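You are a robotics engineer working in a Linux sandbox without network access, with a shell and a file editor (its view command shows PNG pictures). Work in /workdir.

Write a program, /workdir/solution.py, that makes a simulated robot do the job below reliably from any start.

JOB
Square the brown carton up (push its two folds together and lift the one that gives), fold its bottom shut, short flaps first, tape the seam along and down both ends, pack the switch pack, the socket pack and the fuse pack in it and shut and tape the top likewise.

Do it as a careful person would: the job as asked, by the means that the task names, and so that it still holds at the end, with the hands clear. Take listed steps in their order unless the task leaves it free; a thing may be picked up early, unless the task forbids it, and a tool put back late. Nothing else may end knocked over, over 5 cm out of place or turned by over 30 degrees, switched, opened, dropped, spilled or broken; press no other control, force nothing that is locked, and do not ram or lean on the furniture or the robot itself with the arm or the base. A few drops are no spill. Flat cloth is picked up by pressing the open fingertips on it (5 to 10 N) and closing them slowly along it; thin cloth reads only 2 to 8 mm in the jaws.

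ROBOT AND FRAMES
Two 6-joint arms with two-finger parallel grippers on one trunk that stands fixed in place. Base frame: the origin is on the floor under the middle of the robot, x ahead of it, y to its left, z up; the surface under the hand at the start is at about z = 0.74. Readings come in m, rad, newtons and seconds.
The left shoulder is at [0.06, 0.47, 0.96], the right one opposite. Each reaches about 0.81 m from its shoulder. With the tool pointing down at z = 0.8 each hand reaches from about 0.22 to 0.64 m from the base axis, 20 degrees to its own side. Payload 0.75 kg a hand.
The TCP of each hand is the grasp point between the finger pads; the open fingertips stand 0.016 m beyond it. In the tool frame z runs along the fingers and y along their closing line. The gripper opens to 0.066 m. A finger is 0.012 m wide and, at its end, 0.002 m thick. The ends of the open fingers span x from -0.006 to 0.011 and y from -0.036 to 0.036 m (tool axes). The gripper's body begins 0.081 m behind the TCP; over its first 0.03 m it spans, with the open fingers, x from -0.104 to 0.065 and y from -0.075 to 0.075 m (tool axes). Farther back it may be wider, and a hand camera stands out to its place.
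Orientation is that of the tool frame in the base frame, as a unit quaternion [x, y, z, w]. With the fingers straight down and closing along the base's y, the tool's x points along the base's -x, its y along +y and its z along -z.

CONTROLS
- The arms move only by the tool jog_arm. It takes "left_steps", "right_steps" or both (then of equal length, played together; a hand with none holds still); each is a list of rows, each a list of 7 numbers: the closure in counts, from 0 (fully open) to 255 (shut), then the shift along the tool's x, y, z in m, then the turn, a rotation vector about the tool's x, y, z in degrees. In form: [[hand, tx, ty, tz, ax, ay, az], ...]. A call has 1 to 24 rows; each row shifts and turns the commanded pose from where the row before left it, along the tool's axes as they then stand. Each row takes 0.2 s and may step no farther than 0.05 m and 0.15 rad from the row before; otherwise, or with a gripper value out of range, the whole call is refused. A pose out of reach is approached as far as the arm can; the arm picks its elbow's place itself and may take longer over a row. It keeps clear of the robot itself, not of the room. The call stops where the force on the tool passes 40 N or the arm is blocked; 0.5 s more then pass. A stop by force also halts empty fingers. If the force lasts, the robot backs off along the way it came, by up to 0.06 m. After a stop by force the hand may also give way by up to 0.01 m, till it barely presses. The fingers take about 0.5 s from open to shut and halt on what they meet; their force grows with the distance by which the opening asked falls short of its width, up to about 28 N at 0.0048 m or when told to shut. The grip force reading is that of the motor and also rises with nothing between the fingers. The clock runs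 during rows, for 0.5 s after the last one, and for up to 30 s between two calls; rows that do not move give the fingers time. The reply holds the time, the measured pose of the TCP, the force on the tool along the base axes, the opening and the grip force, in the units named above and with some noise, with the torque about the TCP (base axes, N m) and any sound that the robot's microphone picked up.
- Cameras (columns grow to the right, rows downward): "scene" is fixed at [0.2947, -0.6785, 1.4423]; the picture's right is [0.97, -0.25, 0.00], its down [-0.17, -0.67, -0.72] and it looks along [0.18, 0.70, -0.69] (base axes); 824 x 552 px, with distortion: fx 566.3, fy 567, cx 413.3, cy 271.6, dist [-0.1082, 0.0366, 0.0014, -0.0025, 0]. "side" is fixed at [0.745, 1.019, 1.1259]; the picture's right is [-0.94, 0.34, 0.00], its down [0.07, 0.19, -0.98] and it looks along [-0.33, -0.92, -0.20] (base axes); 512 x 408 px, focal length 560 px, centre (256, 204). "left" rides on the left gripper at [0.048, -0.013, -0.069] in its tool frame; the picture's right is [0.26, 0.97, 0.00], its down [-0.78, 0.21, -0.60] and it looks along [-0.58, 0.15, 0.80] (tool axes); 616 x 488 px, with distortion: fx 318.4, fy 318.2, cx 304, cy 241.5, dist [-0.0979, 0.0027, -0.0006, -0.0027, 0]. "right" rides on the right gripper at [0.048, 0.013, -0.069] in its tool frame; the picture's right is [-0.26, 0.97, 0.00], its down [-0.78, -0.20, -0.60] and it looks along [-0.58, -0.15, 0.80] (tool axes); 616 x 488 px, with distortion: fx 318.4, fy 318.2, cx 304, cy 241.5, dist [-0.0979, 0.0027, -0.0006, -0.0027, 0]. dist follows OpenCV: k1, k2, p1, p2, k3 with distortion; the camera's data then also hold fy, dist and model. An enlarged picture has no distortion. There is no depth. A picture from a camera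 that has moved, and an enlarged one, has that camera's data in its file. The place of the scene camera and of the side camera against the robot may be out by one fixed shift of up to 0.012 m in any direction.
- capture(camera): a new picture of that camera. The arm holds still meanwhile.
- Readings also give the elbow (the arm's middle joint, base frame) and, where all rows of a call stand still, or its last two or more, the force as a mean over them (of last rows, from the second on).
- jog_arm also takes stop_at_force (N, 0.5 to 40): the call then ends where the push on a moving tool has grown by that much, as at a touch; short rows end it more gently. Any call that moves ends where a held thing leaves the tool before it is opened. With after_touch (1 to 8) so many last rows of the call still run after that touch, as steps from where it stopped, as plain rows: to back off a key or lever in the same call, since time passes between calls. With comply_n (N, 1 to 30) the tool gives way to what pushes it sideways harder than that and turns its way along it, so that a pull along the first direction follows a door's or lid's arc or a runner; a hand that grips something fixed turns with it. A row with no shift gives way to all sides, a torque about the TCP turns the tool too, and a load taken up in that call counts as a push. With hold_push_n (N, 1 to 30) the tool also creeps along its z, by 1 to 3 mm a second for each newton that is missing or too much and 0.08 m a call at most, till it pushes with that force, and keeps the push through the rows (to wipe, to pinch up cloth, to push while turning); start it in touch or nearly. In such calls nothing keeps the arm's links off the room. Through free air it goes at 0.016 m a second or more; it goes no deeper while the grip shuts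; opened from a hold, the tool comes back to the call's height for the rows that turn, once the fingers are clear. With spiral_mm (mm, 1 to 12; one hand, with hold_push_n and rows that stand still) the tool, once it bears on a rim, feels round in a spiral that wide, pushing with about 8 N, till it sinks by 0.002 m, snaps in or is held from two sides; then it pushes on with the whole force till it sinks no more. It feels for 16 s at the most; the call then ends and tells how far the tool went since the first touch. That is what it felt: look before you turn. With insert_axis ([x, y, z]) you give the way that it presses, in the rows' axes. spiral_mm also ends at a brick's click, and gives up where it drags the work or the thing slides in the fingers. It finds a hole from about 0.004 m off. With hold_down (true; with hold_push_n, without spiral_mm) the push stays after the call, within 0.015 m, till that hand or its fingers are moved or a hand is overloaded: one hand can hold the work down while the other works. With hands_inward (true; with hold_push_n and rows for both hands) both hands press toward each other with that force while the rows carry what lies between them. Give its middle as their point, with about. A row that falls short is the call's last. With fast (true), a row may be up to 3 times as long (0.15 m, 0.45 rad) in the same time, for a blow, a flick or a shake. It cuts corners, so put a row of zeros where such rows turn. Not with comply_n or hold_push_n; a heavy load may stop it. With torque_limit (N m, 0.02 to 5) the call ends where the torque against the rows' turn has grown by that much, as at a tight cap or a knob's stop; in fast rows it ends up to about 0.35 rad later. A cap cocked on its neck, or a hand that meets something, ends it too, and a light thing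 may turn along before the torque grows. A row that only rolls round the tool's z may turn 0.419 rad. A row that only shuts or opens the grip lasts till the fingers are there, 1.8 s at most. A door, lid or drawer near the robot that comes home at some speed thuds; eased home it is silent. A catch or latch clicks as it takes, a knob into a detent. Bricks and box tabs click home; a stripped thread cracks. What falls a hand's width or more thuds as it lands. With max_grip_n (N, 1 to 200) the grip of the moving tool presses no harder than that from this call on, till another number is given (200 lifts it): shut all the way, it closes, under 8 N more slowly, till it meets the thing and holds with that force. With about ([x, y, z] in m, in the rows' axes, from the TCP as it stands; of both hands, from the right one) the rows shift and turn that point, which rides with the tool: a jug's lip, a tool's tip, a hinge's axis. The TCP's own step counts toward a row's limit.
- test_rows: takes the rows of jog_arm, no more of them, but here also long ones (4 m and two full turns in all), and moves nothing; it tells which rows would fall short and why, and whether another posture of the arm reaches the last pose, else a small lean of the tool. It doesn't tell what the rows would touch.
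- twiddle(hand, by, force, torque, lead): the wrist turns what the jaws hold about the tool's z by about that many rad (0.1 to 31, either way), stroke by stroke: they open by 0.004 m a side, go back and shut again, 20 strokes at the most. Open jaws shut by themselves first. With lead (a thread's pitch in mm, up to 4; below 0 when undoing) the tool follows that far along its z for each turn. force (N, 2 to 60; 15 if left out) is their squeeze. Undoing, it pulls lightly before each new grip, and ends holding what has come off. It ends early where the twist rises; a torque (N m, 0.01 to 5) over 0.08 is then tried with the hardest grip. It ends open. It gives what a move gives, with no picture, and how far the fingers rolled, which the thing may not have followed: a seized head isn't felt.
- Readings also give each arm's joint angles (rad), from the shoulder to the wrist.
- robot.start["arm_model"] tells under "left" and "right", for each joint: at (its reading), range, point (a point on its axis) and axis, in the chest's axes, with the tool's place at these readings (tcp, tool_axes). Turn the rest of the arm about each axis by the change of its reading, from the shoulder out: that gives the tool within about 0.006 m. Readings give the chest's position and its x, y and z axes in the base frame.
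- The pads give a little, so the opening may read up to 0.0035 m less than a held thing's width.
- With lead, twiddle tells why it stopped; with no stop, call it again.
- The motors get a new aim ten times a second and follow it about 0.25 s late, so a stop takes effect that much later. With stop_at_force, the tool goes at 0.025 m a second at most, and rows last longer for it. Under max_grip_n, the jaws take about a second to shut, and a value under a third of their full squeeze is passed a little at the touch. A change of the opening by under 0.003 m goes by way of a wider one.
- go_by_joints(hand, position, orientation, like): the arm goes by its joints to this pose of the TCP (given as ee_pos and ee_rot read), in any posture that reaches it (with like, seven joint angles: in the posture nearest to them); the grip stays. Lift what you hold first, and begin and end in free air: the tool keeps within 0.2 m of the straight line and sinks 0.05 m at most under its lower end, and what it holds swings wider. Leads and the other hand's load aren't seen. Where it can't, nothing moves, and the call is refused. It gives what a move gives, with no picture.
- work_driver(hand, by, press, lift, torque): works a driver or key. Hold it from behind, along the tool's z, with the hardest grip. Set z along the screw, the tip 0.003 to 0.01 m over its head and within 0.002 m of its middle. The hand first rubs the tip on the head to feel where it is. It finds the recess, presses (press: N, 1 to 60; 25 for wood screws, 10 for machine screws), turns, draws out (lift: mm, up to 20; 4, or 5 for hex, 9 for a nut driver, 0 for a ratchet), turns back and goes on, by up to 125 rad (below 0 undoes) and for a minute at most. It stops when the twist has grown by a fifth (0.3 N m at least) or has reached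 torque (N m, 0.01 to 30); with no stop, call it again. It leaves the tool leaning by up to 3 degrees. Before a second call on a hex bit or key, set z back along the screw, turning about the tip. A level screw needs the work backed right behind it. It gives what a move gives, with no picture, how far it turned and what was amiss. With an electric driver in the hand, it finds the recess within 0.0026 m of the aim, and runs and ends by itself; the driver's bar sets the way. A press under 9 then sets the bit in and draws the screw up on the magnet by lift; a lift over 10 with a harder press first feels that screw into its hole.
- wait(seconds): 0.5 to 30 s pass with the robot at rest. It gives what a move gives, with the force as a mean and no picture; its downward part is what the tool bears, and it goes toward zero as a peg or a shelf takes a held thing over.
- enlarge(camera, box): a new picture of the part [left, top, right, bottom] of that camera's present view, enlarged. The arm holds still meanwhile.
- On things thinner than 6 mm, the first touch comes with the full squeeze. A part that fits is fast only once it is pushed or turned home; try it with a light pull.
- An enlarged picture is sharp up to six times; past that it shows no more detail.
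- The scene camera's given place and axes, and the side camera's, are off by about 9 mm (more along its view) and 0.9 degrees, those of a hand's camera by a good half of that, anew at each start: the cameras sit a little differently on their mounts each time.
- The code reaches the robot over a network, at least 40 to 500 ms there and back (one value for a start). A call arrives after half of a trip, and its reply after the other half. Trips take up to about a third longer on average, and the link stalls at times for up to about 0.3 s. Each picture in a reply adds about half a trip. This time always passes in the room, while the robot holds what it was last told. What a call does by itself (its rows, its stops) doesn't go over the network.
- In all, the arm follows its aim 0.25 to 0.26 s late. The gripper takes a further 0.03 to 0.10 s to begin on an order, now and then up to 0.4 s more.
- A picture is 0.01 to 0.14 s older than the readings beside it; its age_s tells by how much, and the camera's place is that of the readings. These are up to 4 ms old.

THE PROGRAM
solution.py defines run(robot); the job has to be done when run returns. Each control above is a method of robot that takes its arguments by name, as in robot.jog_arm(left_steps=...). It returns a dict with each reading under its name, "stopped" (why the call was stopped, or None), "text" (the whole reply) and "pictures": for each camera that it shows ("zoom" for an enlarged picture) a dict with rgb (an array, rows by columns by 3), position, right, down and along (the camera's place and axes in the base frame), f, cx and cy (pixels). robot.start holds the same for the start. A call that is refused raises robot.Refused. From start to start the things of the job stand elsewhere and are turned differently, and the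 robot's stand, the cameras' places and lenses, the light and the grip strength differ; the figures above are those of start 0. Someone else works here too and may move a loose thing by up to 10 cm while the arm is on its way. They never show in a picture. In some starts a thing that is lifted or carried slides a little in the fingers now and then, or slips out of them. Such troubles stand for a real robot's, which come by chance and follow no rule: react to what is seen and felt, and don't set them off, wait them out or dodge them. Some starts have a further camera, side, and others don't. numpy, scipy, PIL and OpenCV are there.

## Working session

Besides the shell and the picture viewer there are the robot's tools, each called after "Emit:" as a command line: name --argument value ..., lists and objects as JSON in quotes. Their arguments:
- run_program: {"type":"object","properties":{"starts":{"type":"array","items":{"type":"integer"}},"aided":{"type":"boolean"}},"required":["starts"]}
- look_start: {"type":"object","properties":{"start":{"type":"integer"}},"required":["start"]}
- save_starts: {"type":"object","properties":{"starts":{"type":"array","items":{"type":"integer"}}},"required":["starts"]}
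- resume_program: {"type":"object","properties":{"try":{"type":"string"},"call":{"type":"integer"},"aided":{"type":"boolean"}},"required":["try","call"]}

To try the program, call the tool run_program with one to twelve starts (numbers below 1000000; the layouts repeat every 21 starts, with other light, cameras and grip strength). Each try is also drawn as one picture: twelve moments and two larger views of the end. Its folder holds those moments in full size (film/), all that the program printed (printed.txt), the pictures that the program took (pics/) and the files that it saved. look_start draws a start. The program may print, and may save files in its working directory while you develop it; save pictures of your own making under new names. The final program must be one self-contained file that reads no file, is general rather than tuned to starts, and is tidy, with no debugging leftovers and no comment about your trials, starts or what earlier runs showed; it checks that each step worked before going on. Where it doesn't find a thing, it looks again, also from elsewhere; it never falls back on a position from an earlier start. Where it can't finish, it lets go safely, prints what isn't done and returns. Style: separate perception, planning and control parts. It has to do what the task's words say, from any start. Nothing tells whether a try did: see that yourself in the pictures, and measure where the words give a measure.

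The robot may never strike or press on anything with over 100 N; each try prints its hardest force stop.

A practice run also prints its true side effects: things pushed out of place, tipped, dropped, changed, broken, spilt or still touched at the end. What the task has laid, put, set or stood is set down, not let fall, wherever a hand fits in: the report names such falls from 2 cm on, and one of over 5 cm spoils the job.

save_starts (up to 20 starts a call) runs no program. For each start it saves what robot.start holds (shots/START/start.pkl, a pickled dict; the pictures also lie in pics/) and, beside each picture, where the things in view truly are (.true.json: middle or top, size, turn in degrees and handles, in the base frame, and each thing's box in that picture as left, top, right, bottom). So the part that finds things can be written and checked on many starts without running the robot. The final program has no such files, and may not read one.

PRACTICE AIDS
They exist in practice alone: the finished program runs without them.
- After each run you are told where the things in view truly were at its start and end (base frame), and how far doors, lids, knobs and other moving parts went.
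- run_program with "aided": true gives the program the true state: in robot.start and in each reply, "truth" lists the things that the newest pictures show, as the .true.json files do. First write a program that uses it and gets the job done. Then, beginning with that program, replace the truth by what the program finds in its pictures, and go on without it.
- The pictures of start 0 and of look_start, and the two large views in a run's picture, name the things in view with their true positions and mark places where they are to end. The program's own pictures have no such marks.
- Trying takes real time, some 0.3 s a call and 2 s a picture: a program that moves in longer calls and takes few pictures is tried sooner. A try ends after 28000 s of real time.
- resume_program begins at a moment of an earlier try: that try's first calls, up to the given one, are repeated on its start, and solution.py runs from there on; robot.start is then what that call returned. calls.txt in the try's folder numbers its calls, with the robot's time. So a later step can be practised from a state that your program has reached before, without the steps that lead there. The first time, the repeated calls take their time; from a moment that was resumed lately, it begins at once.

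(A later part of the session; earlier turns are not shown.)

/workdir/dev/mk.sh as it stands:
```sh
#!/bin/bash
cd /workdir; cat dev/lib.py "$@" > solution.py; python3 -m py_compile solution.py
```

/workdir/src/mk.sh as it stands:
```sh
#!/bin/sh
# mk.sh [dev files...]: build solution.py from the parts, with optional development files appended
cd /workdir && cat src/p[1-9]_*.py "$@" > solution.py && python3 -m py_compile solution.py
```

```bash
cd /workdir; cat src/p4_planning.py; cat src/p3_control.py; cat dev/aid.py; cat dev/go.sh
```

```text
# ======================================================================================
# Planning: paths
# ======================================================================================

@dataclass
class Plan:
    """One way to do a move with one hand: its stages are lists of fingertip poses."""
    stages: list
    cost: float = 0.0
    label: object = None
    path: np.ndarray = None
    room: float = -1.0
    score: float = -99.0


class Planner:
    """Finds joint paths that keep the arms within their range and clear of the scene."""

    def __init__(self, control, scene):
        self.control, self.scene, self.arms = control, scene, control.arms
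        self.random = np.random.default_rng(0)

    def clearance(self, hand, q, boxes, opening=None, touch=(), partner=None):
        """Least distance of each posture from the table, the boxes and the other arm.

        Fingers and load may touch what `touch` names; `partner` is the other arm's posture.
        """
        arm = self.arms[hand]
        centres, radii = arm.spheres(np.nan_to_num(q), self.control.opening[hand] if opening is None else opening)
        may_touch = np.arange(len(radii)) < FINGERS
        first = FINGERS + len(BODY_SPHERES)
        may_touch[first:first + len(arm.held)] = True
        gaps = centres[..., 2] - TABLE - radii + ("table" in touch) * may_touch
        for box in boxes:
            gaps = np.minimum(gaps, box.distance(centres) - radii + box.name.startswith(tuple(touch)) * may_touch)
        from_base = np.linalg.norm(centres - (arm.shoulder - 0.05 * Z), axis=-1) - 0.085 - radii
        gaps[..., :-4] = np.minimum(gaps, from_base)[..., :-4]
        if partner is not None:
            others, other_radii = self.arms[other(hand)].spheres(partner, self.control.opening[other(hand)])
            apart = np.linalg.norm(centres[..., :, None, :] - others[..., None, :, :], axis=-1) - other_radii
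            gaps = np.minimum(gaps, apart.min(-1) - radii)
        return gaps.min(-1)

    def rank(self, hand, plans, boxes, opening=None, touch=(), flips=(False, True), room=0.015):
        """The plans that the arm can follow, best first, each with its joint path."""
        arm, out = self.arms[hand], []
        for plan in plans:
            points, tools = interpolate([pose for stage in plan.stages for pose in stage])
            for flipped in flips:
                path = arm.joints(points, tools, flipped)
                margin = min(joint_margin(path).min(), 0.6 - np.abs(np.diff(path, axis=0)).max(initial=0))
                if not margin > 0.015:
                    continue
                gap = self.clearance(hand, path, boxes, opening, touch).min()
                travel = np.abs(path[0] - self.control.aim[hand]).sum()
                score = min(margin / 0.2, 1) + 2 * min(gap / room, 1) - plan.cost - 0.02 * travel
                out.append(replace(plan, path=path, room=gap, score=score))
        return sorted(out, key=lambda plan: -plan.score)

    def pair(self, ranked, least=-0.004):
        """The best plans for both hands, of equally many stages, that keep the hands apart."""
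        options = sorted(itertools.product(ranked["left"][:8], ranked["right"][:8]),
                         key=lambda both: -both[0].score - both[1].score)
        best = None
        for left, right in options:
            if min(left.room, right.room) < least:
                continue
            joints = {}
            for hand, plan in zip(HANDS, (left, right)):
                poses = [pose for stage in plan.stages for pose in stage]
                joints[hand] = self.arms[hand].joints(*map(np.array, zip(*poses)), plan.path[0, 4] < 0)
            apart = self.clearance("left", joints["left"], [], touch=("table",), partner=joints["right"]).min()
            score = left.score + right.score + 2 * min(apart / 0.015, 1)
            if apart > least and (best is None or score > best[0]):
                best = score, {"left": left, "right": right}
        if best is None:
            raise Failure("the hands cannot both reach their places")
        return best[1]

    def along(self, ways, step):
        """Joint paths that take each hand straight through its poses, all in step."""
        ways = {hand: [self.control.aimed(hand), *poses] for hand, poses in ways.items()}
        paths = {hand: [] for hand in ways}
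        for k in range(len(next(iter(ways.values()))) - 1):
            count = max(len(interpolate(way[k:k + 2], step, 0.11)[0]) - 1 for way in ways.values())
            share = np.arange(1, count + 1)[:, None] / count
            for hand, way in ways.items():
                (p0, r0), (p1, r1) = way[k:k + 2]
                paths[hand] += list(self.arms[hand].joints(
                    p0 + (p1 - p0) * share, r0 @ from_rotvec(to_rotvec(r0.T @ r1) * share),
                    self.control.aim[hand][4] < 0))
        for hand, path in paths.items():
            last = self.control.aim[hand]
            for k, q in enumerate(path):             # hold still at a pose that cannot be taken
                usable = np.abs(q - last).max() < 1.0 and np.all(np.abs(q - np.clip(q, *JOINT_RANGE.T)) < 0.1)
                path[k] = last = np.clip(q, *JOINT_RANGE.T) if usable else last
        return paths

    def joint_line(self, hand, postures):
        """Rows along straight joint moves. The wrist bends through straight with all else still."""
        corners = [postures[0]]
        for a, b in zip(postures, postures[1:]):
            if a[4] * b[4] < 0:
                middle = a + (b - a) * a[4] / (a[4] - b[4])
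                corners += [np.r_[middle[:4], math.copysign(0.26, end[4]), middle[5]] for end in (a, b)]
            corners.append(b)
        path = []
        for a, b in zip(corners, corners[1:]):
            points, tools = self.arms[hand].pose(a + (b - a) * np.linspace(0, 1, 9)[:, None])
            twists = np.arccos(np.clip(((tools[1:] * tools[:-1]).sum((1, 2)) - 1) / 2, -1, 1))
            count = math.ceil(max(8 * np.linalg.norm(np.diff(points, axis=0), axis=1).max() / 0.038,
                                  8 * twists.max() / 0.12, np.abs(b - a).max() / 0.15, 1))
            path += list(a + (b - a) * np.arange(1, count + 1)[:, None] / count)

    def transit(self, hand, goal, allowed=None):
        """A path through free air to the posture, or None. `allowed` may rule out postures."""
        arm, start = self.arms[hand], self.control.aim[hand]
        boxes, partner = self.scene.boxes(), self.control.aim[other(hand)]
        ends = self.clearance(hand, np.array([start, goal]), boxes, partner=partner)

        def lifted(q, height):
            """The posture higher up. A wrist that is nearly straight stays as it is, so as not to spin."""
            point, tool = arm.pose(q)
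            high = arm.joints(point + height * Z, arm.within_reach(point + height * Z, tool), q[4] < 0)
            return high if abs(q[4]) > 0.55 else np.r_[high[:3], q[3:]]

        def routes():
            for up, down in sorted(itertools.product((0, 0.06, 0.13, 0.2), repeat=2), key=sum):
                yield [lifted(q, height) for q, height in ((start, up), (goal, down)) if height]
            for attempt in range(400):
                spread = (0.1 + attempt / 600) * vec(1, 0.7, 0.7, 1.5, 1.2, 1.5)
                vias = [start + (goal - start) * share + spread * self.random.normal(vec(0, -1, 0, 0, 0, 0))
                        for share in ((0.5,), (0.2, 0.8))[attempt % 2]]
                if attempt % 3 == 0:
                    up, down = self.random.uniform(0.03, 0.15, 2)
                    vias = [lifted(start, up), *vias, lifted(goal, down)]
                yield vias

        best = None
        for vias in routes():
            if any(not joint_margin(q) > 0.05 for q in vias):
                continue
            path = self.joint_line(hand, [start, *vias, goal])
            if allowed is not None and not allowed(path):
                continue
            points = arm.pose(path)[0]
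            needed = np.minimum.reduce([np.full(len(path), 0.03)] + [
                gap - 0.004 + 0.15 * np.linalg.norm(points - arm.pose(q)[0], axis=1)
                for gap, q in zip(ends, (start, goal))])
            gaps = self.clearance(hand, path, boxes, partner=partner)
            spare = (gaps - needed).min()
            if spare >= 0:
                return path
            if np.all(gaps > np.minimum(needed - 0.012, 0.008)) and (best is None or spare > best[0]):
                best = spare, path
        return None if best is None else best[1]

    def viewpoints(self, hand, target, distance, slope, used, side):
        """Postures from which a hand's camera sees the target over the fingers, best first.

        The view should look down by about `slope`, differ from those from the places `used`
        and come from the level direction `side`, if there is one.
        """
        arm, partner = self.arms[hand], self.control.aim[other(hand)]
        bearing, down, roll, flipped = (own.ravel() for own in np.meshgrid(
            np.arange(0, 360, 15), np.arange(25, 86, 10), np.arange(0, 360, 30), (False, True)))
        sight = axis_turns(2, np.radians(bearing)) @ axis_turns(1, np.radians(90 + down))
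        tools = sight @ axis_turns(2, np.radians(roll)) @ turn(X, -15) @ arm.camera[1].T
        eyes = target - distance * sight[..., 2]
        q = arm.joints(eyes + tools @ (TIP - arm.camera[0]), tools, flipped)
        able = joint_margin(q) > 0.1
        q, eyes, down = q[able], eyes[able], down[able]
        gap = self.clearance(hand, q, self.scene.boxes(), OPEN, partner=partner)
        score = (np.minimum(joint_margin(q) / 0.3, 1) + 2 * np.minimum(gap / 0.05, 1) - np.abs(down - slope) / 25
                 - 0.2 * np.abs(q - self.control.aim[hand]).sum(1))
        if side is not None:
            score -= 4 * np.linalg.norm(unit((eyes - target)[:, :2]) - side[:2], axis=1)
        for place in used:
            score -= 3 * np.clip((unit(eyes - target) @ unit(place - target) - 0.6) / 0.4, 0, 1)
        centres, radii = self.arms[other(hand)].spheres(partner)
        for share in (0.35, 0.6, 0.85):
            apart = np.linalg.norm((target + share * (eyes - target))[:, None] - centres, axis=-1) - radii
            score -= np.clip(1 - apart.min(1) / 0.08, 0, 2)
        return [q[k] for k in np.argsort(-score) if gap[k] > 0.025]


class Mover:
    """Carries out planned moves."""

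    def __init__(self, control, planner):
        self.control, self.planner, self.arms = control, planner, control.arms

    def follow(self, ways, step=0.02, hold=0, **options):
        """Move the hands straight through their poses. Returns why they stopped, or None."""
        return self.control.play(self.planner.along(ways, step), hold, **options)

    def insist(self, ways, limit=0.025):
        """Follow the poses one by one, leading each hand by what the load holds it back.

        Returns whether the hands got through.
        """
        lead = {hand: np.zeros(3) for hand in ways}
        for poses in zip(*ways.values()):
            goals = dict(zip(ways, poses))
            if self.follow({hand: [(point + lead[hand], tool)] for hand, (point, tool) in goals.items()}, 0.01):
                return False
            for hand, (point, _) in goals.items():
                if np.linalg.norm(point - self.control.pose(hand)[0]) > 0.035:
                    return False
                behind = self.control.shortfall(hand)
                lead[hand] = 0.8 * behind * min(1, limit / max(np.linalg.norm(behind), 1e-6))
        return True

    def shift(self, hand, by, step=0.02, **options):
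        point, tool = self.control.aimed(hand)
        return self.follow({hand: [(point + by, tool)]}, step, **options)

    def try_reach(self, hand, goal, allowed=None, hold=0):
        """Bring a hand to a posture through free air. Returns whether it got there."""
        for _ in range(3):
            path = self.planner.transit(hand, goal, allowed)
            if path is None:
                break
            stopped = self.control.play({hand: path}, hold)
            if stopped and "left the tool" in stopped:
                if len(self.arms[hand].held):
                    raise Slip(f"the {hand} hand lost what it held")
            elif stopped:
                self.shift(hand, 0.03 * Z)
            elif np.abs(self.control.measured(hand) - goal).max() < 0.15:
                return True
            else:
                self.control.take_over(hand)
                self.control.adrift.add(hand)
        return False

    def reach(self, hand, goal, allowed=None):
        """Put a hand exactly into a posture, parking the other one if it is in the way."""
        if not self.try_reach(hand, goal, allowed):
            if not len(self.arms[other(hand)].held):
                self.park(other(hand))
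            if not self.try_reach(hand, goal, allowed):
                raise Failure(f"the {hand} hand finds no free way")
        self.control.settle(hand)

    def reach_both(self, goals):
        """Bring both hands to their postures, first the one whose goal the other does not block."""
        def blocked(hand):
            return self.planner.clearance(hand, goals[hand], [], touch=("table",),
                                          partner=self.control.aim[other(hand)]) < 0.03
        order = sorted(HANDS, key=blocked)
        if blocked(order[0]):
            self.park(order[1])
        for hand in order:
            self.reach(hand, goals[hand])
        if np.abs(self.control.aim[order[0]] - goals[order[0]]).max() > 0.05:
            self.reach(order[0], goals[order[0]])

    def park(self, hand):
        """Take a hand up to its own side, away from the table."""
        now = self.control.aim[hand]
        goal = vec(0.25, -0.35, 1.75, np.clip(now[3], -0.6, 0.6), math.copysign(0.8, now[4]), now[5])
        path = self.planner.transit(hand, goal)
        if path is not None:
            self.control.play({hand: path})


# ======================================================================================
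# Control
# ======================================================================================

FRICTION_LAG = vec(0.0045, 0.011, 0.009, 0.003, 0.003, 0.005)    # rad that each joint trails its aim
SOFTNESS = np.array([[0, 0.0026, 0.003, 0.014, 0.014, 0],        # rad that it gives for each N m of gravity
                     [0.0115, 0.0055, 0.004, 0.02, 0.011, 0.02]])    # and of a push
ROWS_PER_CALL = 24


class Control:
    """Plays joint paths as jog rows, with friction, gravity and the wanted push fed forward."""

    def __init__(self, robot):
        self.robot = robot
        self.arms = {hand: Arm(hand) for hand in HANDS}
        self.reading = robot.start
        self.sounds = []
        self.aim, self.command, self.trend, self.push = {}, {}, {}, {}
        self.opening = {hand: OPEN for hand in HANDS}
        self.adrift = set(HANDS)                 # hands whose commanded pose is not known exactly
< truncated lines 292-363 >
...nd, self.aim[hand]))[0] for hand in HANDS}
            pushes = {hand: own + squeeze * unit(tips[other(hand)] - tips[hand]) for hand, own in pushes.items()}
        rows = {hand: self.rows(hand, path, pushes[hand]) for hand, path in paths.items()}
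        for first in range(0, count, ROWS_PER_CALL):
            parts = {hand: own[first:first + ROWS_PER_CALL] for hand, own in rows.items()}
            steps = {hand + "_steps": [row for row, _ in part] for hand, part in parts.items()}
            stopped = self.note(self.robot.jog_arm(**steps, **options))["stopped"]
            for hand, part in parts.items():
                self.aim[hand], self.trend[hand], self.push[hand], self.command[hand] = part[-1][1]
            if stopped or any(np.linalg.norm(self.shortfall(hand)) > 0.085 for hand in parts):
                for hand in HANDS:
                    self.take_over(hand)
                self.adrift = set(HANDS)
                return stopped or "an arm fell short"
        return None

    def settle(self, hand, tolerance=0.004):
        """In free air: put the hand on its aim by its joints if it has come to rest off it."""
        q = self.aim[hand]
        askew = np.linalg.norm(to_rotvec(self.pose(hand)[1].T @ self.aimed(hand)[1]))
        if hand not in self.adrift and np.linalg.norm(self.shortfall(hand)) < tolerance and askew < 0.025:
            return
        trend = np.clip((q - self.measured(hand)) / 0.003, -1, 1)
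        point, tool = self.feed_forward(hand, q, trend, np.zeros(3))
        try:
            self.note(self.robot.go_by_joints(hand=hand, position=point.tolist(), like=np.insert(q, 2, 0).tolist(),
                                              orientation=Rotation.from_matrix(tool).as_quat().tolist()))
        except self.robot.Refused:
            self.take_over(hand)
            return
        self.command[hand], self.trend[hand] = (point, tool), trend
        self.adrift.discard(hand)

    def grip(self, hand, opening, **options):
        self.opening[hand] = opening
        return self.play({hand: [self.aim[hand]]}, **options)

    def wait(self, seconds):
        self.note(self.robot.wait(seconds=seconds))

    def capture(self, hand):
        return self.note(self.robot.capture(camera=hand))["pictures"][hand]


# ---------------------------------------------------------------- development shim
import pickle, sys, time, traceback, base64, zlib
np.set_printoptions(precision=3, suppress=True, linewidth=200)
RESUME = None
LAST = 99
EXPERIMENT = None
TRUST = False
JOINTS = []
USUAL = []
LOG = open('log.txt', 'w')
def log(*a, show=False):
    print(*a, file=LOG, flush=True)
    if show: print(*a)
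def f3(v, k=1000): return '(' + ' '.join('%.0f' % (k * x) for x in v) + ')'
class Spy:
    def __init__(s, robot):
        s.robot, s.start, s.Refused, s.n, s.truth, s.job = robot, robot.start, robot.Refused, 0, {}, None
        s.keep(robot.start)
    def keep(s, r):
        t = r.get('truth')
        if t:
            for x in (t['things'] if isinstance(t, dict) else t): s.truth[x['name']] = {**x, 'n': s.n}
    def __getattr__(s, name):
        def call(**k):
            try: r = getattr(s.robot, name)(**k)
            except s.Refused as e:
                log('   refused', name, str(e)[:150]); raise
            s.n += 1; s.keep(r)
            names = [f.name + ':%d' % f.lineno if i == 0 else f.name for i, f in enumerate([f for f in traceback.extract_stack()[::-1] if hasattr(Job, f.name) or hasattr(Eyes, f.name)][:2])]
            o = '%d t%.0f %s %s' % (s.n, r.get('time', 0), name[:4], '<'.join(names))
            if 'left_ee_pos' in r and name != 'capture':
                c = s.job.control; keep = c.reading; c.reading = r
                for h in HANDS:
                    if h + '_steps' in k or k.get('hand') == h or name == 'wait':
                        JOINTS.append((h, c.measured(h), c.command[h], r[h + '_contact_force'], r[h + '_ft_torque'], s.n))
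                        o += ' %s%d%s F%s w%.0f' % (h[0].upper(), len(k.get(h + '_steps', [])), f3(c.pose(h)[0]), f3(r[h + '_contact_force'], 1), 1000 * r[h + '_grip_width'])
                c.reading = keep
                if 'right wall' in ' '.join(s.truth): o += ' | ' + brief(s)
            o += ''.join(' ' + l.strip() for l in r.get('text', '').splitlines() if 'heard:' in l)
            log(o)
            if name == 'jog_arm' and not r.get('stopped') and not r['text'].startswith(USUAL[0] if USUAL else '\0'):
                log('   TEXT', r['text'][:400].replace('\n', ' / '))
                if not USUAL: USUAL.append(r['text'][:4])
            if r.get('stopped'): log('%d %s STOP %s' % (s.n, names, r['stopped'][:110]), show=True)
            return r
        return call
def true_pose(spy):
    T = lambda k: spy.truth.get('brown carton ' + k, {'n': -1})
    fresh = lambda names: max(names, key=lambda k: T(k).get('n', 0))
    wall = fresh(['right wall', 'left wall', 'back wall']); h = unit(-np.array(T(wall)['axis']))
    a = 180 - T(wall)['now'] if wall == 'back wall' else T(wall)['now']
    flap = fresh(['front bottom flap', 'front top flap', 'back bottom flap', 'back top flap'])
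    u = np.array(T(flap)['axis']) * (-1 if flap in ('front bottom flap', 'back top flap') else 1); u = unit(u - h * (u @ h)); w = np.cross(u, h)
    k = Carton(0, 0, 0, corner=a); m = k.wall({'right wall': 1, 'left wall': 0, 'back wall': 3}[wall])[0]
    return np.array(T(wall)['centre']) - m[0] * u - m[1] * w, u, h, a
def true_carton(spy):
    c, u, h, a = true_pose(spy); F = lambda m, sides: tuple(spy.truth.get(f'brown carton {k} {m} flap', {}).get('now', 0) for k in sides.split())
    yaw = math.degrees(math.atan2(u[1], u[0]))
    if h[2] > .7: return Carton(c[0], c[1], yaw, False, 180 - a, F('top', 'left right back front'), F('bottom', 'left right back front'))
    return Carton(c[0], c[1], yaw, h[2] > -.7, a, F('bottom', 'left right front back'), F('top', 'left right front back'))
def brief(spy):
    try:
        c, u, h, a = true_pose(spy); k = true_carton(spy)
        return '%s y%.0f h%.0f u%.0f c%.0f %s' % (f3(c), k.yaw, math.degrees(math.asin(np.clip(h[2], -1, 1))), math.degrees(math.asin(u[2])), k.corner, f3(k.upper, 1))
    except KeyError: return '?'
def plain(x):
    if isinstance(x, Grip): return ('Grip', x.point, x.axes)
    if isinstance(x, Box): return (type(x).__name__, x.name, x.centre, x.axes, x.half)
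    if isinstance(x, (Carton, Pack, Gun, Scene)): return (type(x).__name__, *[plain(v) for v in x.__dict__.values()])
    if isinstance(x, dict): return {k: plain(v) for k, v in x.items()}
    if isinstance(x, list): return [plain(v) for v in x]
    return x
def unplain(x):
    if isinstance(x, tuple) and x and isinstance(x[0], str) and x[0] in ('Grip', 'Box', 'Drum', 'Carton', 'Pack', 'Gun', 'Scene'): return globals()[x[0]](*[unplain(v) for v in x[1:]])
    if isinstance(x, dict): return {k: unplain(v) for k, v in x.items()}
    if isinstance(x, list): return [unplain(v) for v in x]
    return x
def arm_state(arms): return {h: (a.offsets, a.seat, a.camera, a.held) for h, a in arms.items()}
RealEyes = Eyes
class Eyes(RealEyes):
    shift = np.zeros(3); taken = []; count = 0
    @property
    def spy(s): return s.control.robot
    def moved(s, t):
        p = turn(Z, s.shift[2]) @ vec(t.x - .45, t.y + .1, 0) + vec(.45 + s.shift[0], s.shift[1] - .1, 0)
        return replace(t, x=p[0], y=p[1], yaw=t.yaw + s.shift[2])
    def true(s, like):
        T = s.spy.truth
        if isinstance(like, Carton): return s.moved(true_carton(s.spy))
        if isinstance(like, Gun): t = T['red tape gun']; return s.moved(Gun(*t['handles'][0][:2], t['yaw']))
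        t = T[like.name]; return s.moved(Pack(like.name, *t['centre'][:2], t['yaw'], like.size, t['foot_top_z'][0]))
    def take(s, hand):
        v = super().take(hand); s.taken.append(v); return v
    def fit(s, *a):
        r = super().fit(*a); s.quality.append(round(float(r[1]), 2)); return r
    def record(s, kind, args, f, views=()):
        s.taken, s.quality, before, t = list(views), [], plain(s.scene), time.process_time()
        try: got = f()
        except Failure as e: got = None; err = e
        s.count += 1
        pickle.dump(dict(kind=kind, args=plain(list(args)), scene=before, arms=arm_state(s.control.arms), card=s.card, mounts=s.mounts, truth=s.spy.truth, shift=s.shift, got=plain(got),
            poses={h: s.control.pose(h) for h in HANDS},
            views=[(cv2.imencode('.png', v.rgb)[1], v.hand, v.f, v.middle, v.postures, v.openings) for v in s.taken]), open('see%03d_%s.pkl' % (s.spy.n, kind), 'wb'))
        s.note = '%d see %s n%d q%s %.0fs' % (s.spy.n, kind, len(s.taken), s.quality, time.process_time() - t)
        return got
    def judge(s, got, like):
        if not s.spy.truth:
            log(s.note, got and (f3((got.x, got.y)) + ' %.1f' % got.yaw + (' c%.0f %s' % (got.corner, f3(got.upper, 1)) if isinstance(got, Carton) else '')), show=not got)
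            if got is None: raise Failure('not seen')
            return got
        t = s.true(like)
        if got is None:
            log(s.note, 'FAILED', show=True)
            if TRUST: raise Failure('not seen')
            return t
        d = [got.x - t.x, got.y - t.y]; dy = wrap(got.yaw - t.yaw, 180 if isinstance(t, Pack) else 360); o = f3(d) + ' %.1f' % dy
        bad = np.hypot(*d) > .006 or abs(dy) > 3
        if isinstance(t, Carton):
            e = np.array(got.upper) - t.upper; o += ' c%.0f %s' % (got.corner - t.corner, f3(e, 1)); bad |= abs(got.corner - t.corner) > 5 or np.abs(e).max() > 12
        log(s.note, 'err', o, 'BAD' if bad else '', show=bad)
        return t if bad and not TRUST else got
    def survey(s):
        s.record('survey', (), super().survey)
        S = s.scene
        if s.spy.truth:
            s.spy.capture(camera='scene')
            things = [S.carton, S.gun, *S.packs.values()]
            def err(sh):
                s.shift = sh; return np.array([[k.x - s.true(k).x, k.y - s.true(k).y] for k in things]).ravel()
            s.shift = least_squares(err, np.zeros(3), x_scale=[.01, .01, 1]).x
            log(s.note, 'shift', s.shift, 'err', f3(err(s.shift)), f3([wrap(k.yaw - s.true(k).yaw, 180) for k in things], 1), show=True)
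    def find_carton(s, expected, likely=(), hands=HANDS, views=()):
        got = s.record('carton', (expected, list(likely)), lambda: RealEyes.find_carton(s, expected, likely, hands, views), views)
        s.scene.carton = s.judge(got, expected); return s.scene.carton
    def find_lying(s, expected, *a):
        return s.judge(s.record('lying', (expected, *a), lambda: RealEyes.find_lying(s, expected, *a)), expected)
    def find_held(s, hand, grip, boxes, colour, views):
        got = s.record('held', (hand, grip, boxes, colour), lambda: RealEyes.find_held(s, hand, grip, boxes, colour, views), views)
        o = 'none' if got is None else f3(grip.axes.T @ (got.point - grip.point)) + f3(np.degrees(to_rotvec(grip.axes.T @ got.axes)), 1)
        if s.spy.truth and colour != 'gun':
            for g in (grip, got or grip):
                c = g.carried(*s.control.pose(hand))[0]; t = s.true(Pack(colour, 0, 0, 0, (0, 0, 0))); o += ' err' + f3([c[0] - t.x, c[1] - t.y, c[2] - s.spy.truth[colour]['centre'][2]])
        log(s.note, o, show=got is None); return got
RealRoller = Roller
class Roller(RealRoller):
    def truly(s):
        spy = s.control.robot
        if not spy.truth: return ''
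        t = spy.truth['red tape gun']; h = np.array(t['handles'][0]); d = unit(np.array(t['centre']) - h); A = s.grip.carried(*s.control.pose('right'))[1]
        A = turn(Z, -spy.job.eyes.shift[2]) @ A; A = from_rotvec(np.cross(unit(A @ vec(.0933, .0173, 0)), d)) @ A; k = true_carton(spy); B = k.axes.T @ A
        return 'true%s%s p%.0f axle%s' % ('' if t['n'] == spy.n else '?', f3((h + A @ ROLLER - k.at(0, 0, SHUT)) @ k.axes), np.degrees(np.arctan2(-B[2, 0], B[0, 0])), f3(B[::2, 2], 57))
    def roll(s, way, *a, **k):
        n = []
        if way is TAPING['beside']: RIPS.clear(); s.lat = []
        for w in way:
            n += super().roll([w], *a, **k); t = s.truly(); log('     roller', w, f3(s.place()), t, 'give', f3(s.give), 'aside %.0f' % (1000 * s.aside))
            if t.startswith('true(') and a: s.lat.append(int(t.split()[1]))
        RIPS.append(''.join(x[0] for x in n))
        if way is TAPING['cut']: log('  strip', '|'.join(RIPS), f3(s.give), 'lateral', min(s.lat, default=0), max(s.lat, default=0), show=True)
        return n
    def lift_off(s): log('  SNAG', sys.exc_info()[1], '|'.join(RIPS), f3(s.place()), f3(s.give), s.truly(), show=True); super().lift_off()
RIPS = []
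def run(robot):
    global given_mount
    spy = Spy(robot); first = 0; t0 = time.time()
    if RESUME:
        st = pickle.loads(zlib.decompress(base64.b64decode(RESUME))); given_mount = lambda r, h: st['mounts'][h]
        spy.n = st['n'] + 1; spy.start = robot.wait(seconds=0.5); spy.keep(spy.start)
    job = spy.job = Job(spy)
    if RESUME:
        first = st['k']; spy.truth = {**st['truth'], **spy.truth} if spy.truth else {}
        for h in HANDS: a = job.arms[h]; a.offsets, a.seat, a.camera, _ = st['arms'][h]; job.control.take_over(h)
        job.scene.__dict__.update(unplain(st['scene']).__dict__); job.work = unplain(st['work']); job.control.opening.update(st['opening'])
        job.eyes.card, job.eyes.shift, job.eyes.mounts = st['card'], st['shift'], st['mounts']; job.control.command.update(st['command'])
    try:
        for k, (name, step) in list(enumerate(job.steps()))[first:LAST + 1]:
            pickle.dump(dict(k=k, n=spy.n, truth=spy.truth, arms=arm_state(job.arms), scene=plain(job.scene), work=plain(job.work), opening=job.control.opening, command=job.control.command,
                             card=job.eyes.card, shift=job.eyes.shift, mounts=job.eyes.mounts), open('state%d.pkl' % k, 'wb'))
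            log('== %d %s @%d %.0fs %s' % (k, name, spy.n, time.time() - t0, brief(spy) if spy.truth else ''), show=True)
            (EXPERIMENT(job, spy) if EXPERIMENT else step())
    except Exception as e:
        log('TROUBLE', repr(e), [(f.name, f.lineno) for f in traceback.extract_tb(e.__traceback__)][1:], show=True)
    log('end @%d %s' % (spy.n, brief(spy) if spy.truth else ''), show=True)
    pickle.dump(JOINTS, open('joints.pkl', 'wb'))
    if not EXPERIMENT: job.withdraw()
#!/bin/sh
# go.sh [run K] [NAME=value ...]: build with the shim, optionally resuming at step K of a run
cd /workdir; python3 - "$@" <<'P'
import sys,base64,zlib,pickle,glob
a=[x for x in sys.argv[1:] if '=' not in x]; o=''
if a:
    d=glob.glob(f'runs/{a[0]}*')[0]; b=open(f'{d}/state{a[1]}.pkl','rb').read(); o+='RESUME=%r\n'%base64.b64encode(zlib.compress(b)); print('resume',d,'call',pickle.loads(b)['n'])
o+=''.join(x+'\n' for x in sys.argv[1:] if '=' in x)
open('/tmp/opts.py','w').write(o)
P
src/mk.sh dev/aid.py $X /tmp/opts.py
```

```bash
cd /workdir; ls -d runs/077*; cat dev/rl.sh; dev/rl.sh 077_29 2>/dev/null | cut -c1-150 | head -90
```

```text
runs/077_start23
runs/077_start25
runs/077_start26
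runs/077_start27
runs/077_start28
runs/077_start29
#!/bin/bash
# roller log of a run: goal, believed place, true place, pitch, give, aside, sounds
grep -h "roller\|run_strip\|see held\|SNAG\|strip " /workdir/runs/$1*/log.txt | python3 -c "
import sys,re
h=''
for l in sys.stdin:
    if 'run_strip' in l and 'jog_' in l: m=re.search(r'R\d+\(.*?\) F(\(.*?\))',l); h+=(' F'+m[1] if m else '')+(' '+l.split('heard:')[1].strip() if 'heard:' in l else '')
    elif 'roller' in l: print(re.sub(r'axle\(.*?\) ','',l.strip()[7:]).replace('0.','.'),h); h=''
    else: print(l.strip()[:120])
"
```

```bash
cd /workdir; sed -n 20,98p src/p3_control.py; grep -n "PLATFORM" src/*.py; grep -n "def boxes" -A14 src/p2_things.py | tail -22; grep -n "FINGERS" src/p1_geometry.py
```

```text
        self.sounds = []
        self.aim, self.command, self.trend, self.push = {}, {}, {}, {}
        self.opening = {hand: OPEN for hand in HANDS}
        self.adrift = set(HANDS)                 # hands whose commanded pose is not known exactly
        for hand in HANDS:
            self.take_over(hand)

    def note(self, reply):
        if "left_ee_pos" in reply:
            self.reading = reply
        for line in reply.get("text", "").splitlines():
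            if "heard:" in line:
                self.sounds += [sound.strip() for sound in line.split("heard:")[1].split(",")]
        return reply

    def measured(self, hand):
        """Joint angles now; they are worked out from the tool's pose, which is read more finely."""
        read = np.delete(self.reading[hand + "_joint angles"], 2)
        tool = Rotation.from_quat(self.reading[hand + "_ee_rot"]).as_matrix()
        fine = self.arms[hand].read_joints(np.array(self.reading[hand + "_ee_pos"]), tool, read[4] < 0)
        return fine if np.abs(fine - read).max() < 0.015 else read

    def take_over(self, hand):
        """Go on from where the hand is."""
        self.aim[hand] = self.measured(hand)
        self.command[hand] = self.arms[hand].read_pose(self.aim[hand])
        self.trend[hand], self.push[hand] = np.zeros(6), np.zeros(3)

    def pose(self, hand):
        return self.arms[hand].pose(self.measured(hand))

    def aimed(self, hand):
        return self.arms[hand].pose(self.aim[hand])

    def shortfall(self, hand):
        """From the fingertips to where they are told to be."""
        return self.aimed(hand)[0] - self.pose(hand)[0]

    def width(self, hand):
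        return self.reading[hand + "_grip_width"]

    def check_hold(self, hand, width):
        if abs(self.width(hand) - width) > 0.008:
            raise Slip(f"the {hand} hand lost what it held")

    def feed_forward(self, hand, q, trend, push):
        arm = self.arms[hand]
        ahead = q + FRICTION_LAG * trend - (SOFTNESS * arm.torques(q, push)).sum(0)
        return arm.read_pose(np.clip(ahead, JOINT_RANGE[:, 0] + 0.002, JOINT_RANGE[:, 1] - 0.002))

    def rows(self, hand, path, pushes):
        """Jog rows for a joint path, each with the state that it leaves. A new push sets in over the first rows."""
        closure = round(255 * (1 - self.opening[hand] / OPEN))
        last, trend, (point, tool) = self.aim[hand], self.trend[hand], self.command[hand]
        out = []
        for k, q in enumerate(path):
            trend = np.clip(trend + (q - last) / 0.0007, -1, 1)
            last, force = q, pushes[k] + (self.push[hand] - pushes[0]) * max(0, 1 - (k + 1) / min(len(path), 4))
            goal, goal_tool = self.feed_forward(hand, q, trend, force)
            shift, twist = tool.T @ (goal - point), to_rotvec(tool.T @ goal_tool)
            shift *= min(1, 0.049 / max(np.linalg.norm(shift), 1e-9))
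            twist *= min(1, 0.149 / max(np.linalg.norm(twist), 1e-9))
            point, tool = point + tool @ shift, tool @ from_rotvec(twist)
            out.append(([closure, *shift.tolist(), *np.degrees(twist).tolist()], (q, trend, force, (point, tool))))
        return out

    def play(self, paths, hold=0, push=None, squeeze=0, **options):
        """Play the hands' joint paths together. Returns why the move was stopped, or None.

        The fingertips push with the forces in `push`, and toward each other with `squeeze`.
        """
        count = max(len(path) for path in paths.values()) + hold
        paths = {hand: np.array([*path, *[path[-1]] * (count - len(path))]) for hand, path in paths.items()}
        pushes = {hand: np.zeros((count, 3)) + (push or {}).get(hand, 0) for hand in paths}
        if squeeze:
            tips = {hand: self.arms[hand].pose(paths.get(hand, self.aim[hand]))[0] for hand in HANDS}
            pushes = {hand: own + squeeze * unit(tips[other(hand)] - tips[hand]) for hand, own in pushes.items()}
        rows = {hand: self.rows(hand, path, pushes[hand]) for hand, path in paths.items()}
        for first in range(0, count, ROWS_PER_CALL):
src/p1_geometry.py:193:PLATFORM = block("platform", (-0.4, -0.75, 0.6), (0.172, 0.75, 0.832))
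src/p2_things.py:185:        boxes = [box for thing in things for box in thing.boxes()] + self.fixtures + [PLATFORM]
src/p5_moves.py:100:    flat, fixed, options = scene.carton, scene.gun.boxes() + scene.fixtures + [PLATFORM], []
src/p5_moves.py:130:    solid = others + scene.gun.boxes() + scene.fixtures + [scene.carton.ground(), PLATFORM]
150-
151-
152-@dataclass
153-class Grip:
154-    """The pose of the fingertips in the frame of a thing."""
155-    point: np.ndarray
156-    axes: np.ndarray
157-
158-    def on(self, centre, axes):
159-        """The fingertips' pose when the thing has this one."""
160-        return centre + axes @ self.point, axes @ self.axes
161-
162-    def carried(self, point, tool):
--
183:    def boxes(self, without=()):
184-        things = [thing for thing in (self.carton, self.gun, *self.packs.values()) if thing is not None]
185-        boxes = [box for thing in things for box in thing.boxes()] + self.fixtures + [PLATFORM]
186-        return [box for box in boxes if not box.name.startswith(tuple(without))]
187-
188-    def on_table(self, points):
189-        """How far points lie within the table's edges."""
190-        return -self.table.distance(points)
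205:FINGERS = 2 * len(FINGER_SPHERES)                # the first spheres of an arm are its fingers
```

```bash
cd /workdir; dev/rl.sh 077_start29 | cut -c1-130 | head -45; echo; dev/rl.sh 077_start28 | cut -c1-130 | head -60
```

```text
161 see held n2 q[0.82] 1s (0 2 -2)(0 2 -0)
(.147, -.048, 87) (149 -2 -50) true(147 2 -49) p87 give (0 0 0) aside -6  F(-3 -2 -3)
(.147, -.048, 87) (147 -4 -52) true(146 -3 -50) p87 give (0 0 0) aside -5  F(5 4 -5)
(.106, -.048, 88) (126 -7 -51) true(125 -5 -49) p86 give (2 0 0) aside -3  F(14 2 -3)
(.097, -.048, 90) (126 -5 -50) true(123 -4 -49) p85 give (9 0 0) aside -2  F(-6 -6 -6) rip F(15 2 -2)
(.098, -.036, 88) (126 -5 -41) true(125 -4 -41) p83 give (10 0 0) aside -1  F(7 -3 -10)
(.098, -.022, 87) (126 -6 -26) true(126 -5 -26) p82 give (10 0 0) aside 0  F(7 -3 -10) rip
(.098, -.008, 86) (126 -4 -11) true(124 -4 -11) p81 give (10 0 0) aside 0  F(6 -4 -10) rip
(.092, .002, 85) (111 1 5) true(119 2 5) p80 give (0 0 0) aside -4  F(4 -2 -7)
(.096, .009, 85) (107 -1 10) true(115 -0 10) p81 give (0 0 0) aside -6  F(2 0 -7)
(.094, .005, 83) (102 -0 12) true(105 -0 13) p81 give (0 0 -0) aside -8  F(10 4 3) rip
(.082, .003, 77) (86 -1 12) true(89 -1 13) p75 give (0 0 0) aside -10  F(8 5 4)
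(.068, .003, 72) (73 -3 12) true(75 -3 13) p70 give (0 0 0) aside -11  F(8 6 4) rip
(.05, .002, 70) (56 -4 12) true(59 -5 14) p68 give (0 0 0) aside -11  F(7 6 3) rip
(.028, .002, 70) (36 -4 12) true(40 -5 13) p67 give (0 0 1) aside -11  F(-2 -7 -1) rip
(0, .001, 65) (3 -0 12) true(6 0 13) p63 give (0 0 0) aside -13  F(0 -4 -0) rip, rip
(-.03, 0, 60) (-22 -5 12) true(-18 -3 13) p57 give (0 0 1) aside -12  F(-1 -8 -1) rip
(-.06, -.001, 52) (-52 -5 12) true(-52 -3 12) p50 give (0 0 2) aside -12  F(1 -10 -1) rip, rip
(-.09, -.002, 45) (-81 -5 12) true(-78 -4 13) p42 give (0 0 2) aside -11  F(2 -9 0) rip, rip
(-.107, -.002, 42) (-99 -3 12) true(-97 -3 13) p39 give (0 0 2) aside -11  F(1 -10 -1) rip
(-.121, 0, 40) (-117 -6 11) true(-114 -3 12) p37 give (0 0 2) aside -10  F(1 -10 -2)
(-.14, -.007, 37) (-139 -9 -7) true(-139 -4 -9) p36 give (0 0 2) aside -7  F(3 -13 -6)
(-.112, -.007, 36) (-126 -8 -13) true(-129 -5 -18) p37 give (-1 0 2) aside -4  F(-6 16 -4)
(-.105, -.007, 35) (-126 -4 -14) true(-127 -2 -22) p38 give (-6 0 2) aside -3  F(-6 11 -2) rip F(-7 16 -5)
(-.105, -.012, 35) (-126 -4 -19) true(-128 -0 -29) p39 give (-6 0 2) aside -3  F(-6 8 -1)
(-.105, -.017, 35) (-126 -3 -21) true(-127 1 -30) p38 give (-7 0 2) aside -4  F(-5 3 -0)
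(-.105, -.022, 35) (-126 -4 -26) true(-128 2 -36) p39 give (-8 0 2) aside -4  F(-5 5 -0)
(-.105, -.027, 35) (-126 -3 -30) true(-129 3 -41) p39 give (-8 0 2) aside -5  F(-5 3 0) rip
(-.105, -.032, 35) (-126 -3 -35) true(-129 4 -46) p40 give (-8 0 2) aside -5  F(-4 3 -0)
(-.105, -.037, 35) (-126 -5 -41) true(-129 1 -52) p40 give (-9 0 2) aside -5  F(-5 5 -0)
(-.105, -.042, 35) (-126 -5 -44) true(-128 2 -55) p40 give (-9 0 2) aside -4  F(-5 2 0)
(-.105, -.047, 35) (-126 -5 -49) true(-129 4 -61) p40 give (-9 0 2) aside -4  F(-6 3 -1)
(-.126, -.046, 60) (-133 -1 -46) true(-137 6 -53) p63 give (-9 0 2) aside -6  F(-1 13 -3) snap
(-.16, -.04, 62) (-160 -5 -40) true(-162 4 -46) p65 give (-9 0 2) aside -5  F(1 -10 -7)
(-.165, .07, 66) (-166 -4 70) true(-169 4 64) p69 give (-9 0 2) aside -5  F(-2 -12 -13)
strip |rrr||rrrr|rrrrrrr|r|||r||||r|||||s (-9 0 2) lateral -5 4
282 see held n2 q[] 0s (-2 1 1)(-0 -0 -0) err(2 -1 -0) err(-1 -1 -0)
306 see held n2 q[] 0s (-1 1 -1)(-0 -2 -0) err(1 1 0) err(-0 0 -1)
347 see held n2 q[0.29] 0s (-0 1 -1)(1 -0 -0) err(-0 1 -0) err(1 1 -1)
456 see held n2 q[] 0s (2 4 -3)(0 7 -0)
(.147, -.048, 87) (148 1 -49) true(144 0 -44) p87 give (0 0 0) aside -8  F(1 -0 0)
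(.147, -.048, 87) (146 -3 -52) true(143 -3 -48) p87 give (0 0 0) aside -8  F(10 6 -6)
(.106, -.048, 88) (126 -7 -51) true(124 -7 -47) p86 give (-1 0 0) aside -6  F(12 3 -5)
(.097, -.048, 90) (126 -5 -50) true(125 -5 -47) p85 give (6 0 0) aside -5  F(-6 -7 -5) rip F(10 -1 -3)
(.098, -.036, 88) (126 -5 -39) true(126 -1 -36) p82 give (9 0 0) aside -4  F(4 -4 -10) rip

137 see held n2 q[0.72] 1s (1 0 -1)(0 4 1)
(.147, -.048, 87) (149 -2 -48) true(144 -2 -45) p87 give (0 0 0) aside -5  F(1 1 0)
(.147, -.048, 87) (147 -3 -50) true(141 -4 -47) p88 give (0 0 0) aside -6  F(10 6 -2)
(.106, -.048, 88) (126 -6 -50) true(124 -7 -48) p86 give (-1 0 0) aside -4  F(14 3 -2)
(.097, -.048, 90) (126 -6 -49) true(125 -6 -48) p86 give (5 0 0) aside -2  F(-5 -6 -8) rip F(10 1 -2)
(.098, -.036, 88) (126 -3 -37) true(126 -4 -37) p83 give (7 0 0) aside -2  F(10 -0 -6) rip
(.098, -.022, 87) (126 -5 -27) true(126 -5 -26) p82 give (9 0 0) aside -2  F(5 -3 -10)
(.098, -.008, 86) (126 -4 -12) true(126 -3 -12) p80 give (10 0 0) aside -1  F(5 -4 -10) rip
(.092, .002, 85) (115 -1 1) true(125 1 3) p79 give (0 0 0) aside -3  F(5 -3 -8)
(.096, .009, 85) (105 -0 11) true(114 4 12) p81 give (0 0 0) aside -6  F(2 0 -8)
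(.094, .005, 83) (102 0 12) true(108 3 14) p80 give (0 0 1) aside -9  F(11 5 3)
(.082, .003, 77) (86 -1 12) true(88 0 13) p75 give (0 0 1) aside -11  F(8 6 5) rip, rip
(.068, .003, 72) (72 -4 12) true(73 -3 13) p70 give (0 0 1) aside -11  F(7 6 4)
(.05, .002, 70) (55 -6 12) true(56 -4 13) p68 give (0 0 1) aside -10  F(4 4 3) rip
(.028, .002, 70) (35 -2 12) true(35 -1 13) p68 give (0 0 1) aside -11  F(-3 -7 -2) rip
(0, .001, 65) (6 -4 12) true(6 -2 13) p63 give (0 0 2) aside -11  rip F(-0 -6 -2) rip
(-.03, 0, 60) (-23 -5 12) true(-23 -5 13) p58 give (0 0 2) aside -10  F(-1 -8 -2) rip, rip
(-.06, -.001, 52) (-52 -5 12) true(-52 -2 13) p50 give (0 0 2) aside -9  F(0 -9 -2) rip
(-.09, -.002, 45) (-81 -2 12) true(-81 2 13) p43 give (0 0 3) aside -10  F(2 -6 2) rip, rip
(-.107, -.002, 42) (-97 -5 12) true(-97 -2 13) p39 give (0 0 3) aside -10  F(2 -11 -1) rip
(-.121, 0, 40) (-122 -7 4) true(-126 -3 1) p40 give (0 0 3) aside -8  F(1 -10 -5)
(-.14, -.007, 37) (-140 -8 -8) true(-145 -3 -11) p38 give (0 0 3) aside -5  F(2 -14 -7)
(-.112, -.007, 36) (-126 -4 -12) true(-127 0 -18) p38 give (-6 0 3) aside -4  F(-3 12 -4) F(-5 17 -3)
(-.105, -.007, 35) (-126 -3 -13) true(-129 3 -28) p42 give (-16 0 3) aside -5  F(-5 18 -4) rip F(-6 17 -4) F(-6 17 -4)
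(-.105, -.012, 35) (-126 -5 -19) true(-127 4 -33) p42 give (-17 0 3) aside -4  F(-6 18 -4)
(-.105, -.017, 35) (-126 -5 -23) true(-127 4 -37) p42 give (-17 0 3) aside -4  F(-5 6 -0)
(-.105, -.022, 35) (-126 -3 -25) true(-129 4 -41) p43 give (-18 0 3) aside -4  F(-5 4 -0) rip
(-.105, -.027, 35) (-126 -2 -29) true(-127 7 -45) p42 give (-17 0 3) aside -5  F(-5 4 0)
(-.105, -.032, 35) (-126 -4 -34) true(-129 4 -50) p43 give (-18 0 3) aside -5  F(-3 5 -0)
(-.105, -.037, 35) (-126 -5 -41) true(-128 4 -57) p43 give (-18 0 3) aside -5  F(-5 5 -1)
(-.105, -.042, 35) (-126 -4 -45) true(-127 3 -60) p43 give (-18 0 3) aside -5  F(-6 4 -0)
(-.105, -.047, 35) (-126 -5 -50) true(-128 3 -66) p43 give (-18 0 3) aside -5  F(-5 5 0)
(-.126, -.046, 60) (-135 -2 -44) true(-139 1 -52) p66 give (-18 0 3) aside -6  F(-2 13 -2)
(-.16, -.04, 62) (-160 -4 -41) true(-166 0 -49) p69 give (-18 0 3) aside -5  F(-0 -12 -8)
(-.165, .07, 66) (-165 -5 69) true(-170 0 63) p72 give (-18 0 3) aside -5  F(-1 -14 -12) snap
strip |rrr||rrrr|rrrrrr|r|||r|||r||||||s (-18 0 3) lateral -7 7
260 see held n2 q[0.95] 0s (-0 0 -4)(-0 -2 -0) err(-3 1 2) err(-2 -1 -2)
285 see held n2 q[0.46] 0s (1 1 -0)(0 0 0) err(-2 1 -2) err(-2 -1 -2)
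319 see held n2 q[] 0s (-1 -0 -0)(-1 -0 0) err(-3 1 -3) err(-2 1 -3)
430 see held n2 q[0.75] 1s (-2 -1 -5)(1 7 -1)
(.147, -.048, 87) (148 -1 -48) true(149 1 -46) p86 give (0 0 0) aside -6  F(1 -0 -0)
(.147, -.048, 87) (145 -2 -49) true(146 -2 -48) p86 give (0 0 0) aside -7  F(9 7 -4)
(.106, -.048, 88) (126 -4 -50) true(124 -4 -48) p85 give (5 0 0) aside -6  F(13 4 -5) F(-2 -7 -6)
(.097, -.048, 90) (126 -4 -49) true(123 -2 -49) p82 give (19 0 0) aside -5  F(2 -2 -1) rip F(14 1 -5) F(7 -4 -5)
(.098, -.036, 88) (126 -5 -39) true(126 0 -39) p79 give (21 0 0) aside -4  F(4 -4 -10) rip
(.098, -.022, 87) (126 -5 -24) true(125 1 -23) p78 give (21 0 0) aside -4  F(5 -5 -10)
(.098, -.008, 86) (126 -5 -12) true(125 -0 -12) p78 give (21 0 0) aside -3  F(5 -4 -10) rip
(.092, .002, 85) (104 -3 -2) true(123 4 -1) p77 give (0 0 0) aside -4  F(2 0 -8)
(.096, .009, 85) (102 -2 5) true(119 3 6) p79 give (0 0 0) aside -5  F(2 -0 -10)
(.094, .005, 83) (105 -0 12) true(120 5 5) p77 give (0 0 9) aside -9  F(10 5 0) F(9 5 2) rip
(.082, .003, 77) (104 -6 12) true(119 -0 5) p70 give (0 0 11) aside -8  F(8 0 0)
(.068, .003, 72) (99 -4 12) true(119 1 6) p63 give (0 0 13) aside -8  F(-1 -12 -2)
(.05, .002, 70) (87 -1 12) true(111 2 12) p59 give (0 0 10) aside -10  F(1 -10 3)
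(.028, .002, 70) (37 0 12) true(61 4 11) p61 give (0 0 8) aside -13  F(-2 -8 1) rip
(0, .001, 65) (6 -7 12) true(28 -2 12) p56 give (0 0 10) aside -11  F(-2 -8 -0) rip, rip
(-.03, 0, 60) (-23 -3 12) true(-2 2 12) p51 give (0 0 12) aside -12  F(-0 -10 -0) rip
(-.06, -.001, 52) (-54 -6 12) true(-36 -0 11) p44 give (0 0 16) aside -10  F(1 -11 -1) rip, rip
(-.09, -.002, 45) (-83 -4 12) true(-65 0 11) p36 give (0 0 18) aside -10  F(0 -14 -1) rip, rip
(-.107, -.002, 42) (-99 -4 12) true(-83 0 11) p33 give (0 0 18) aside -10  F(1 -16 1) rip
(-.121, 0, 40) (-115 -5 11) true(-100 0 11) p31 give (0 0 18) aside -10  F(2 -18 -1) rip
```

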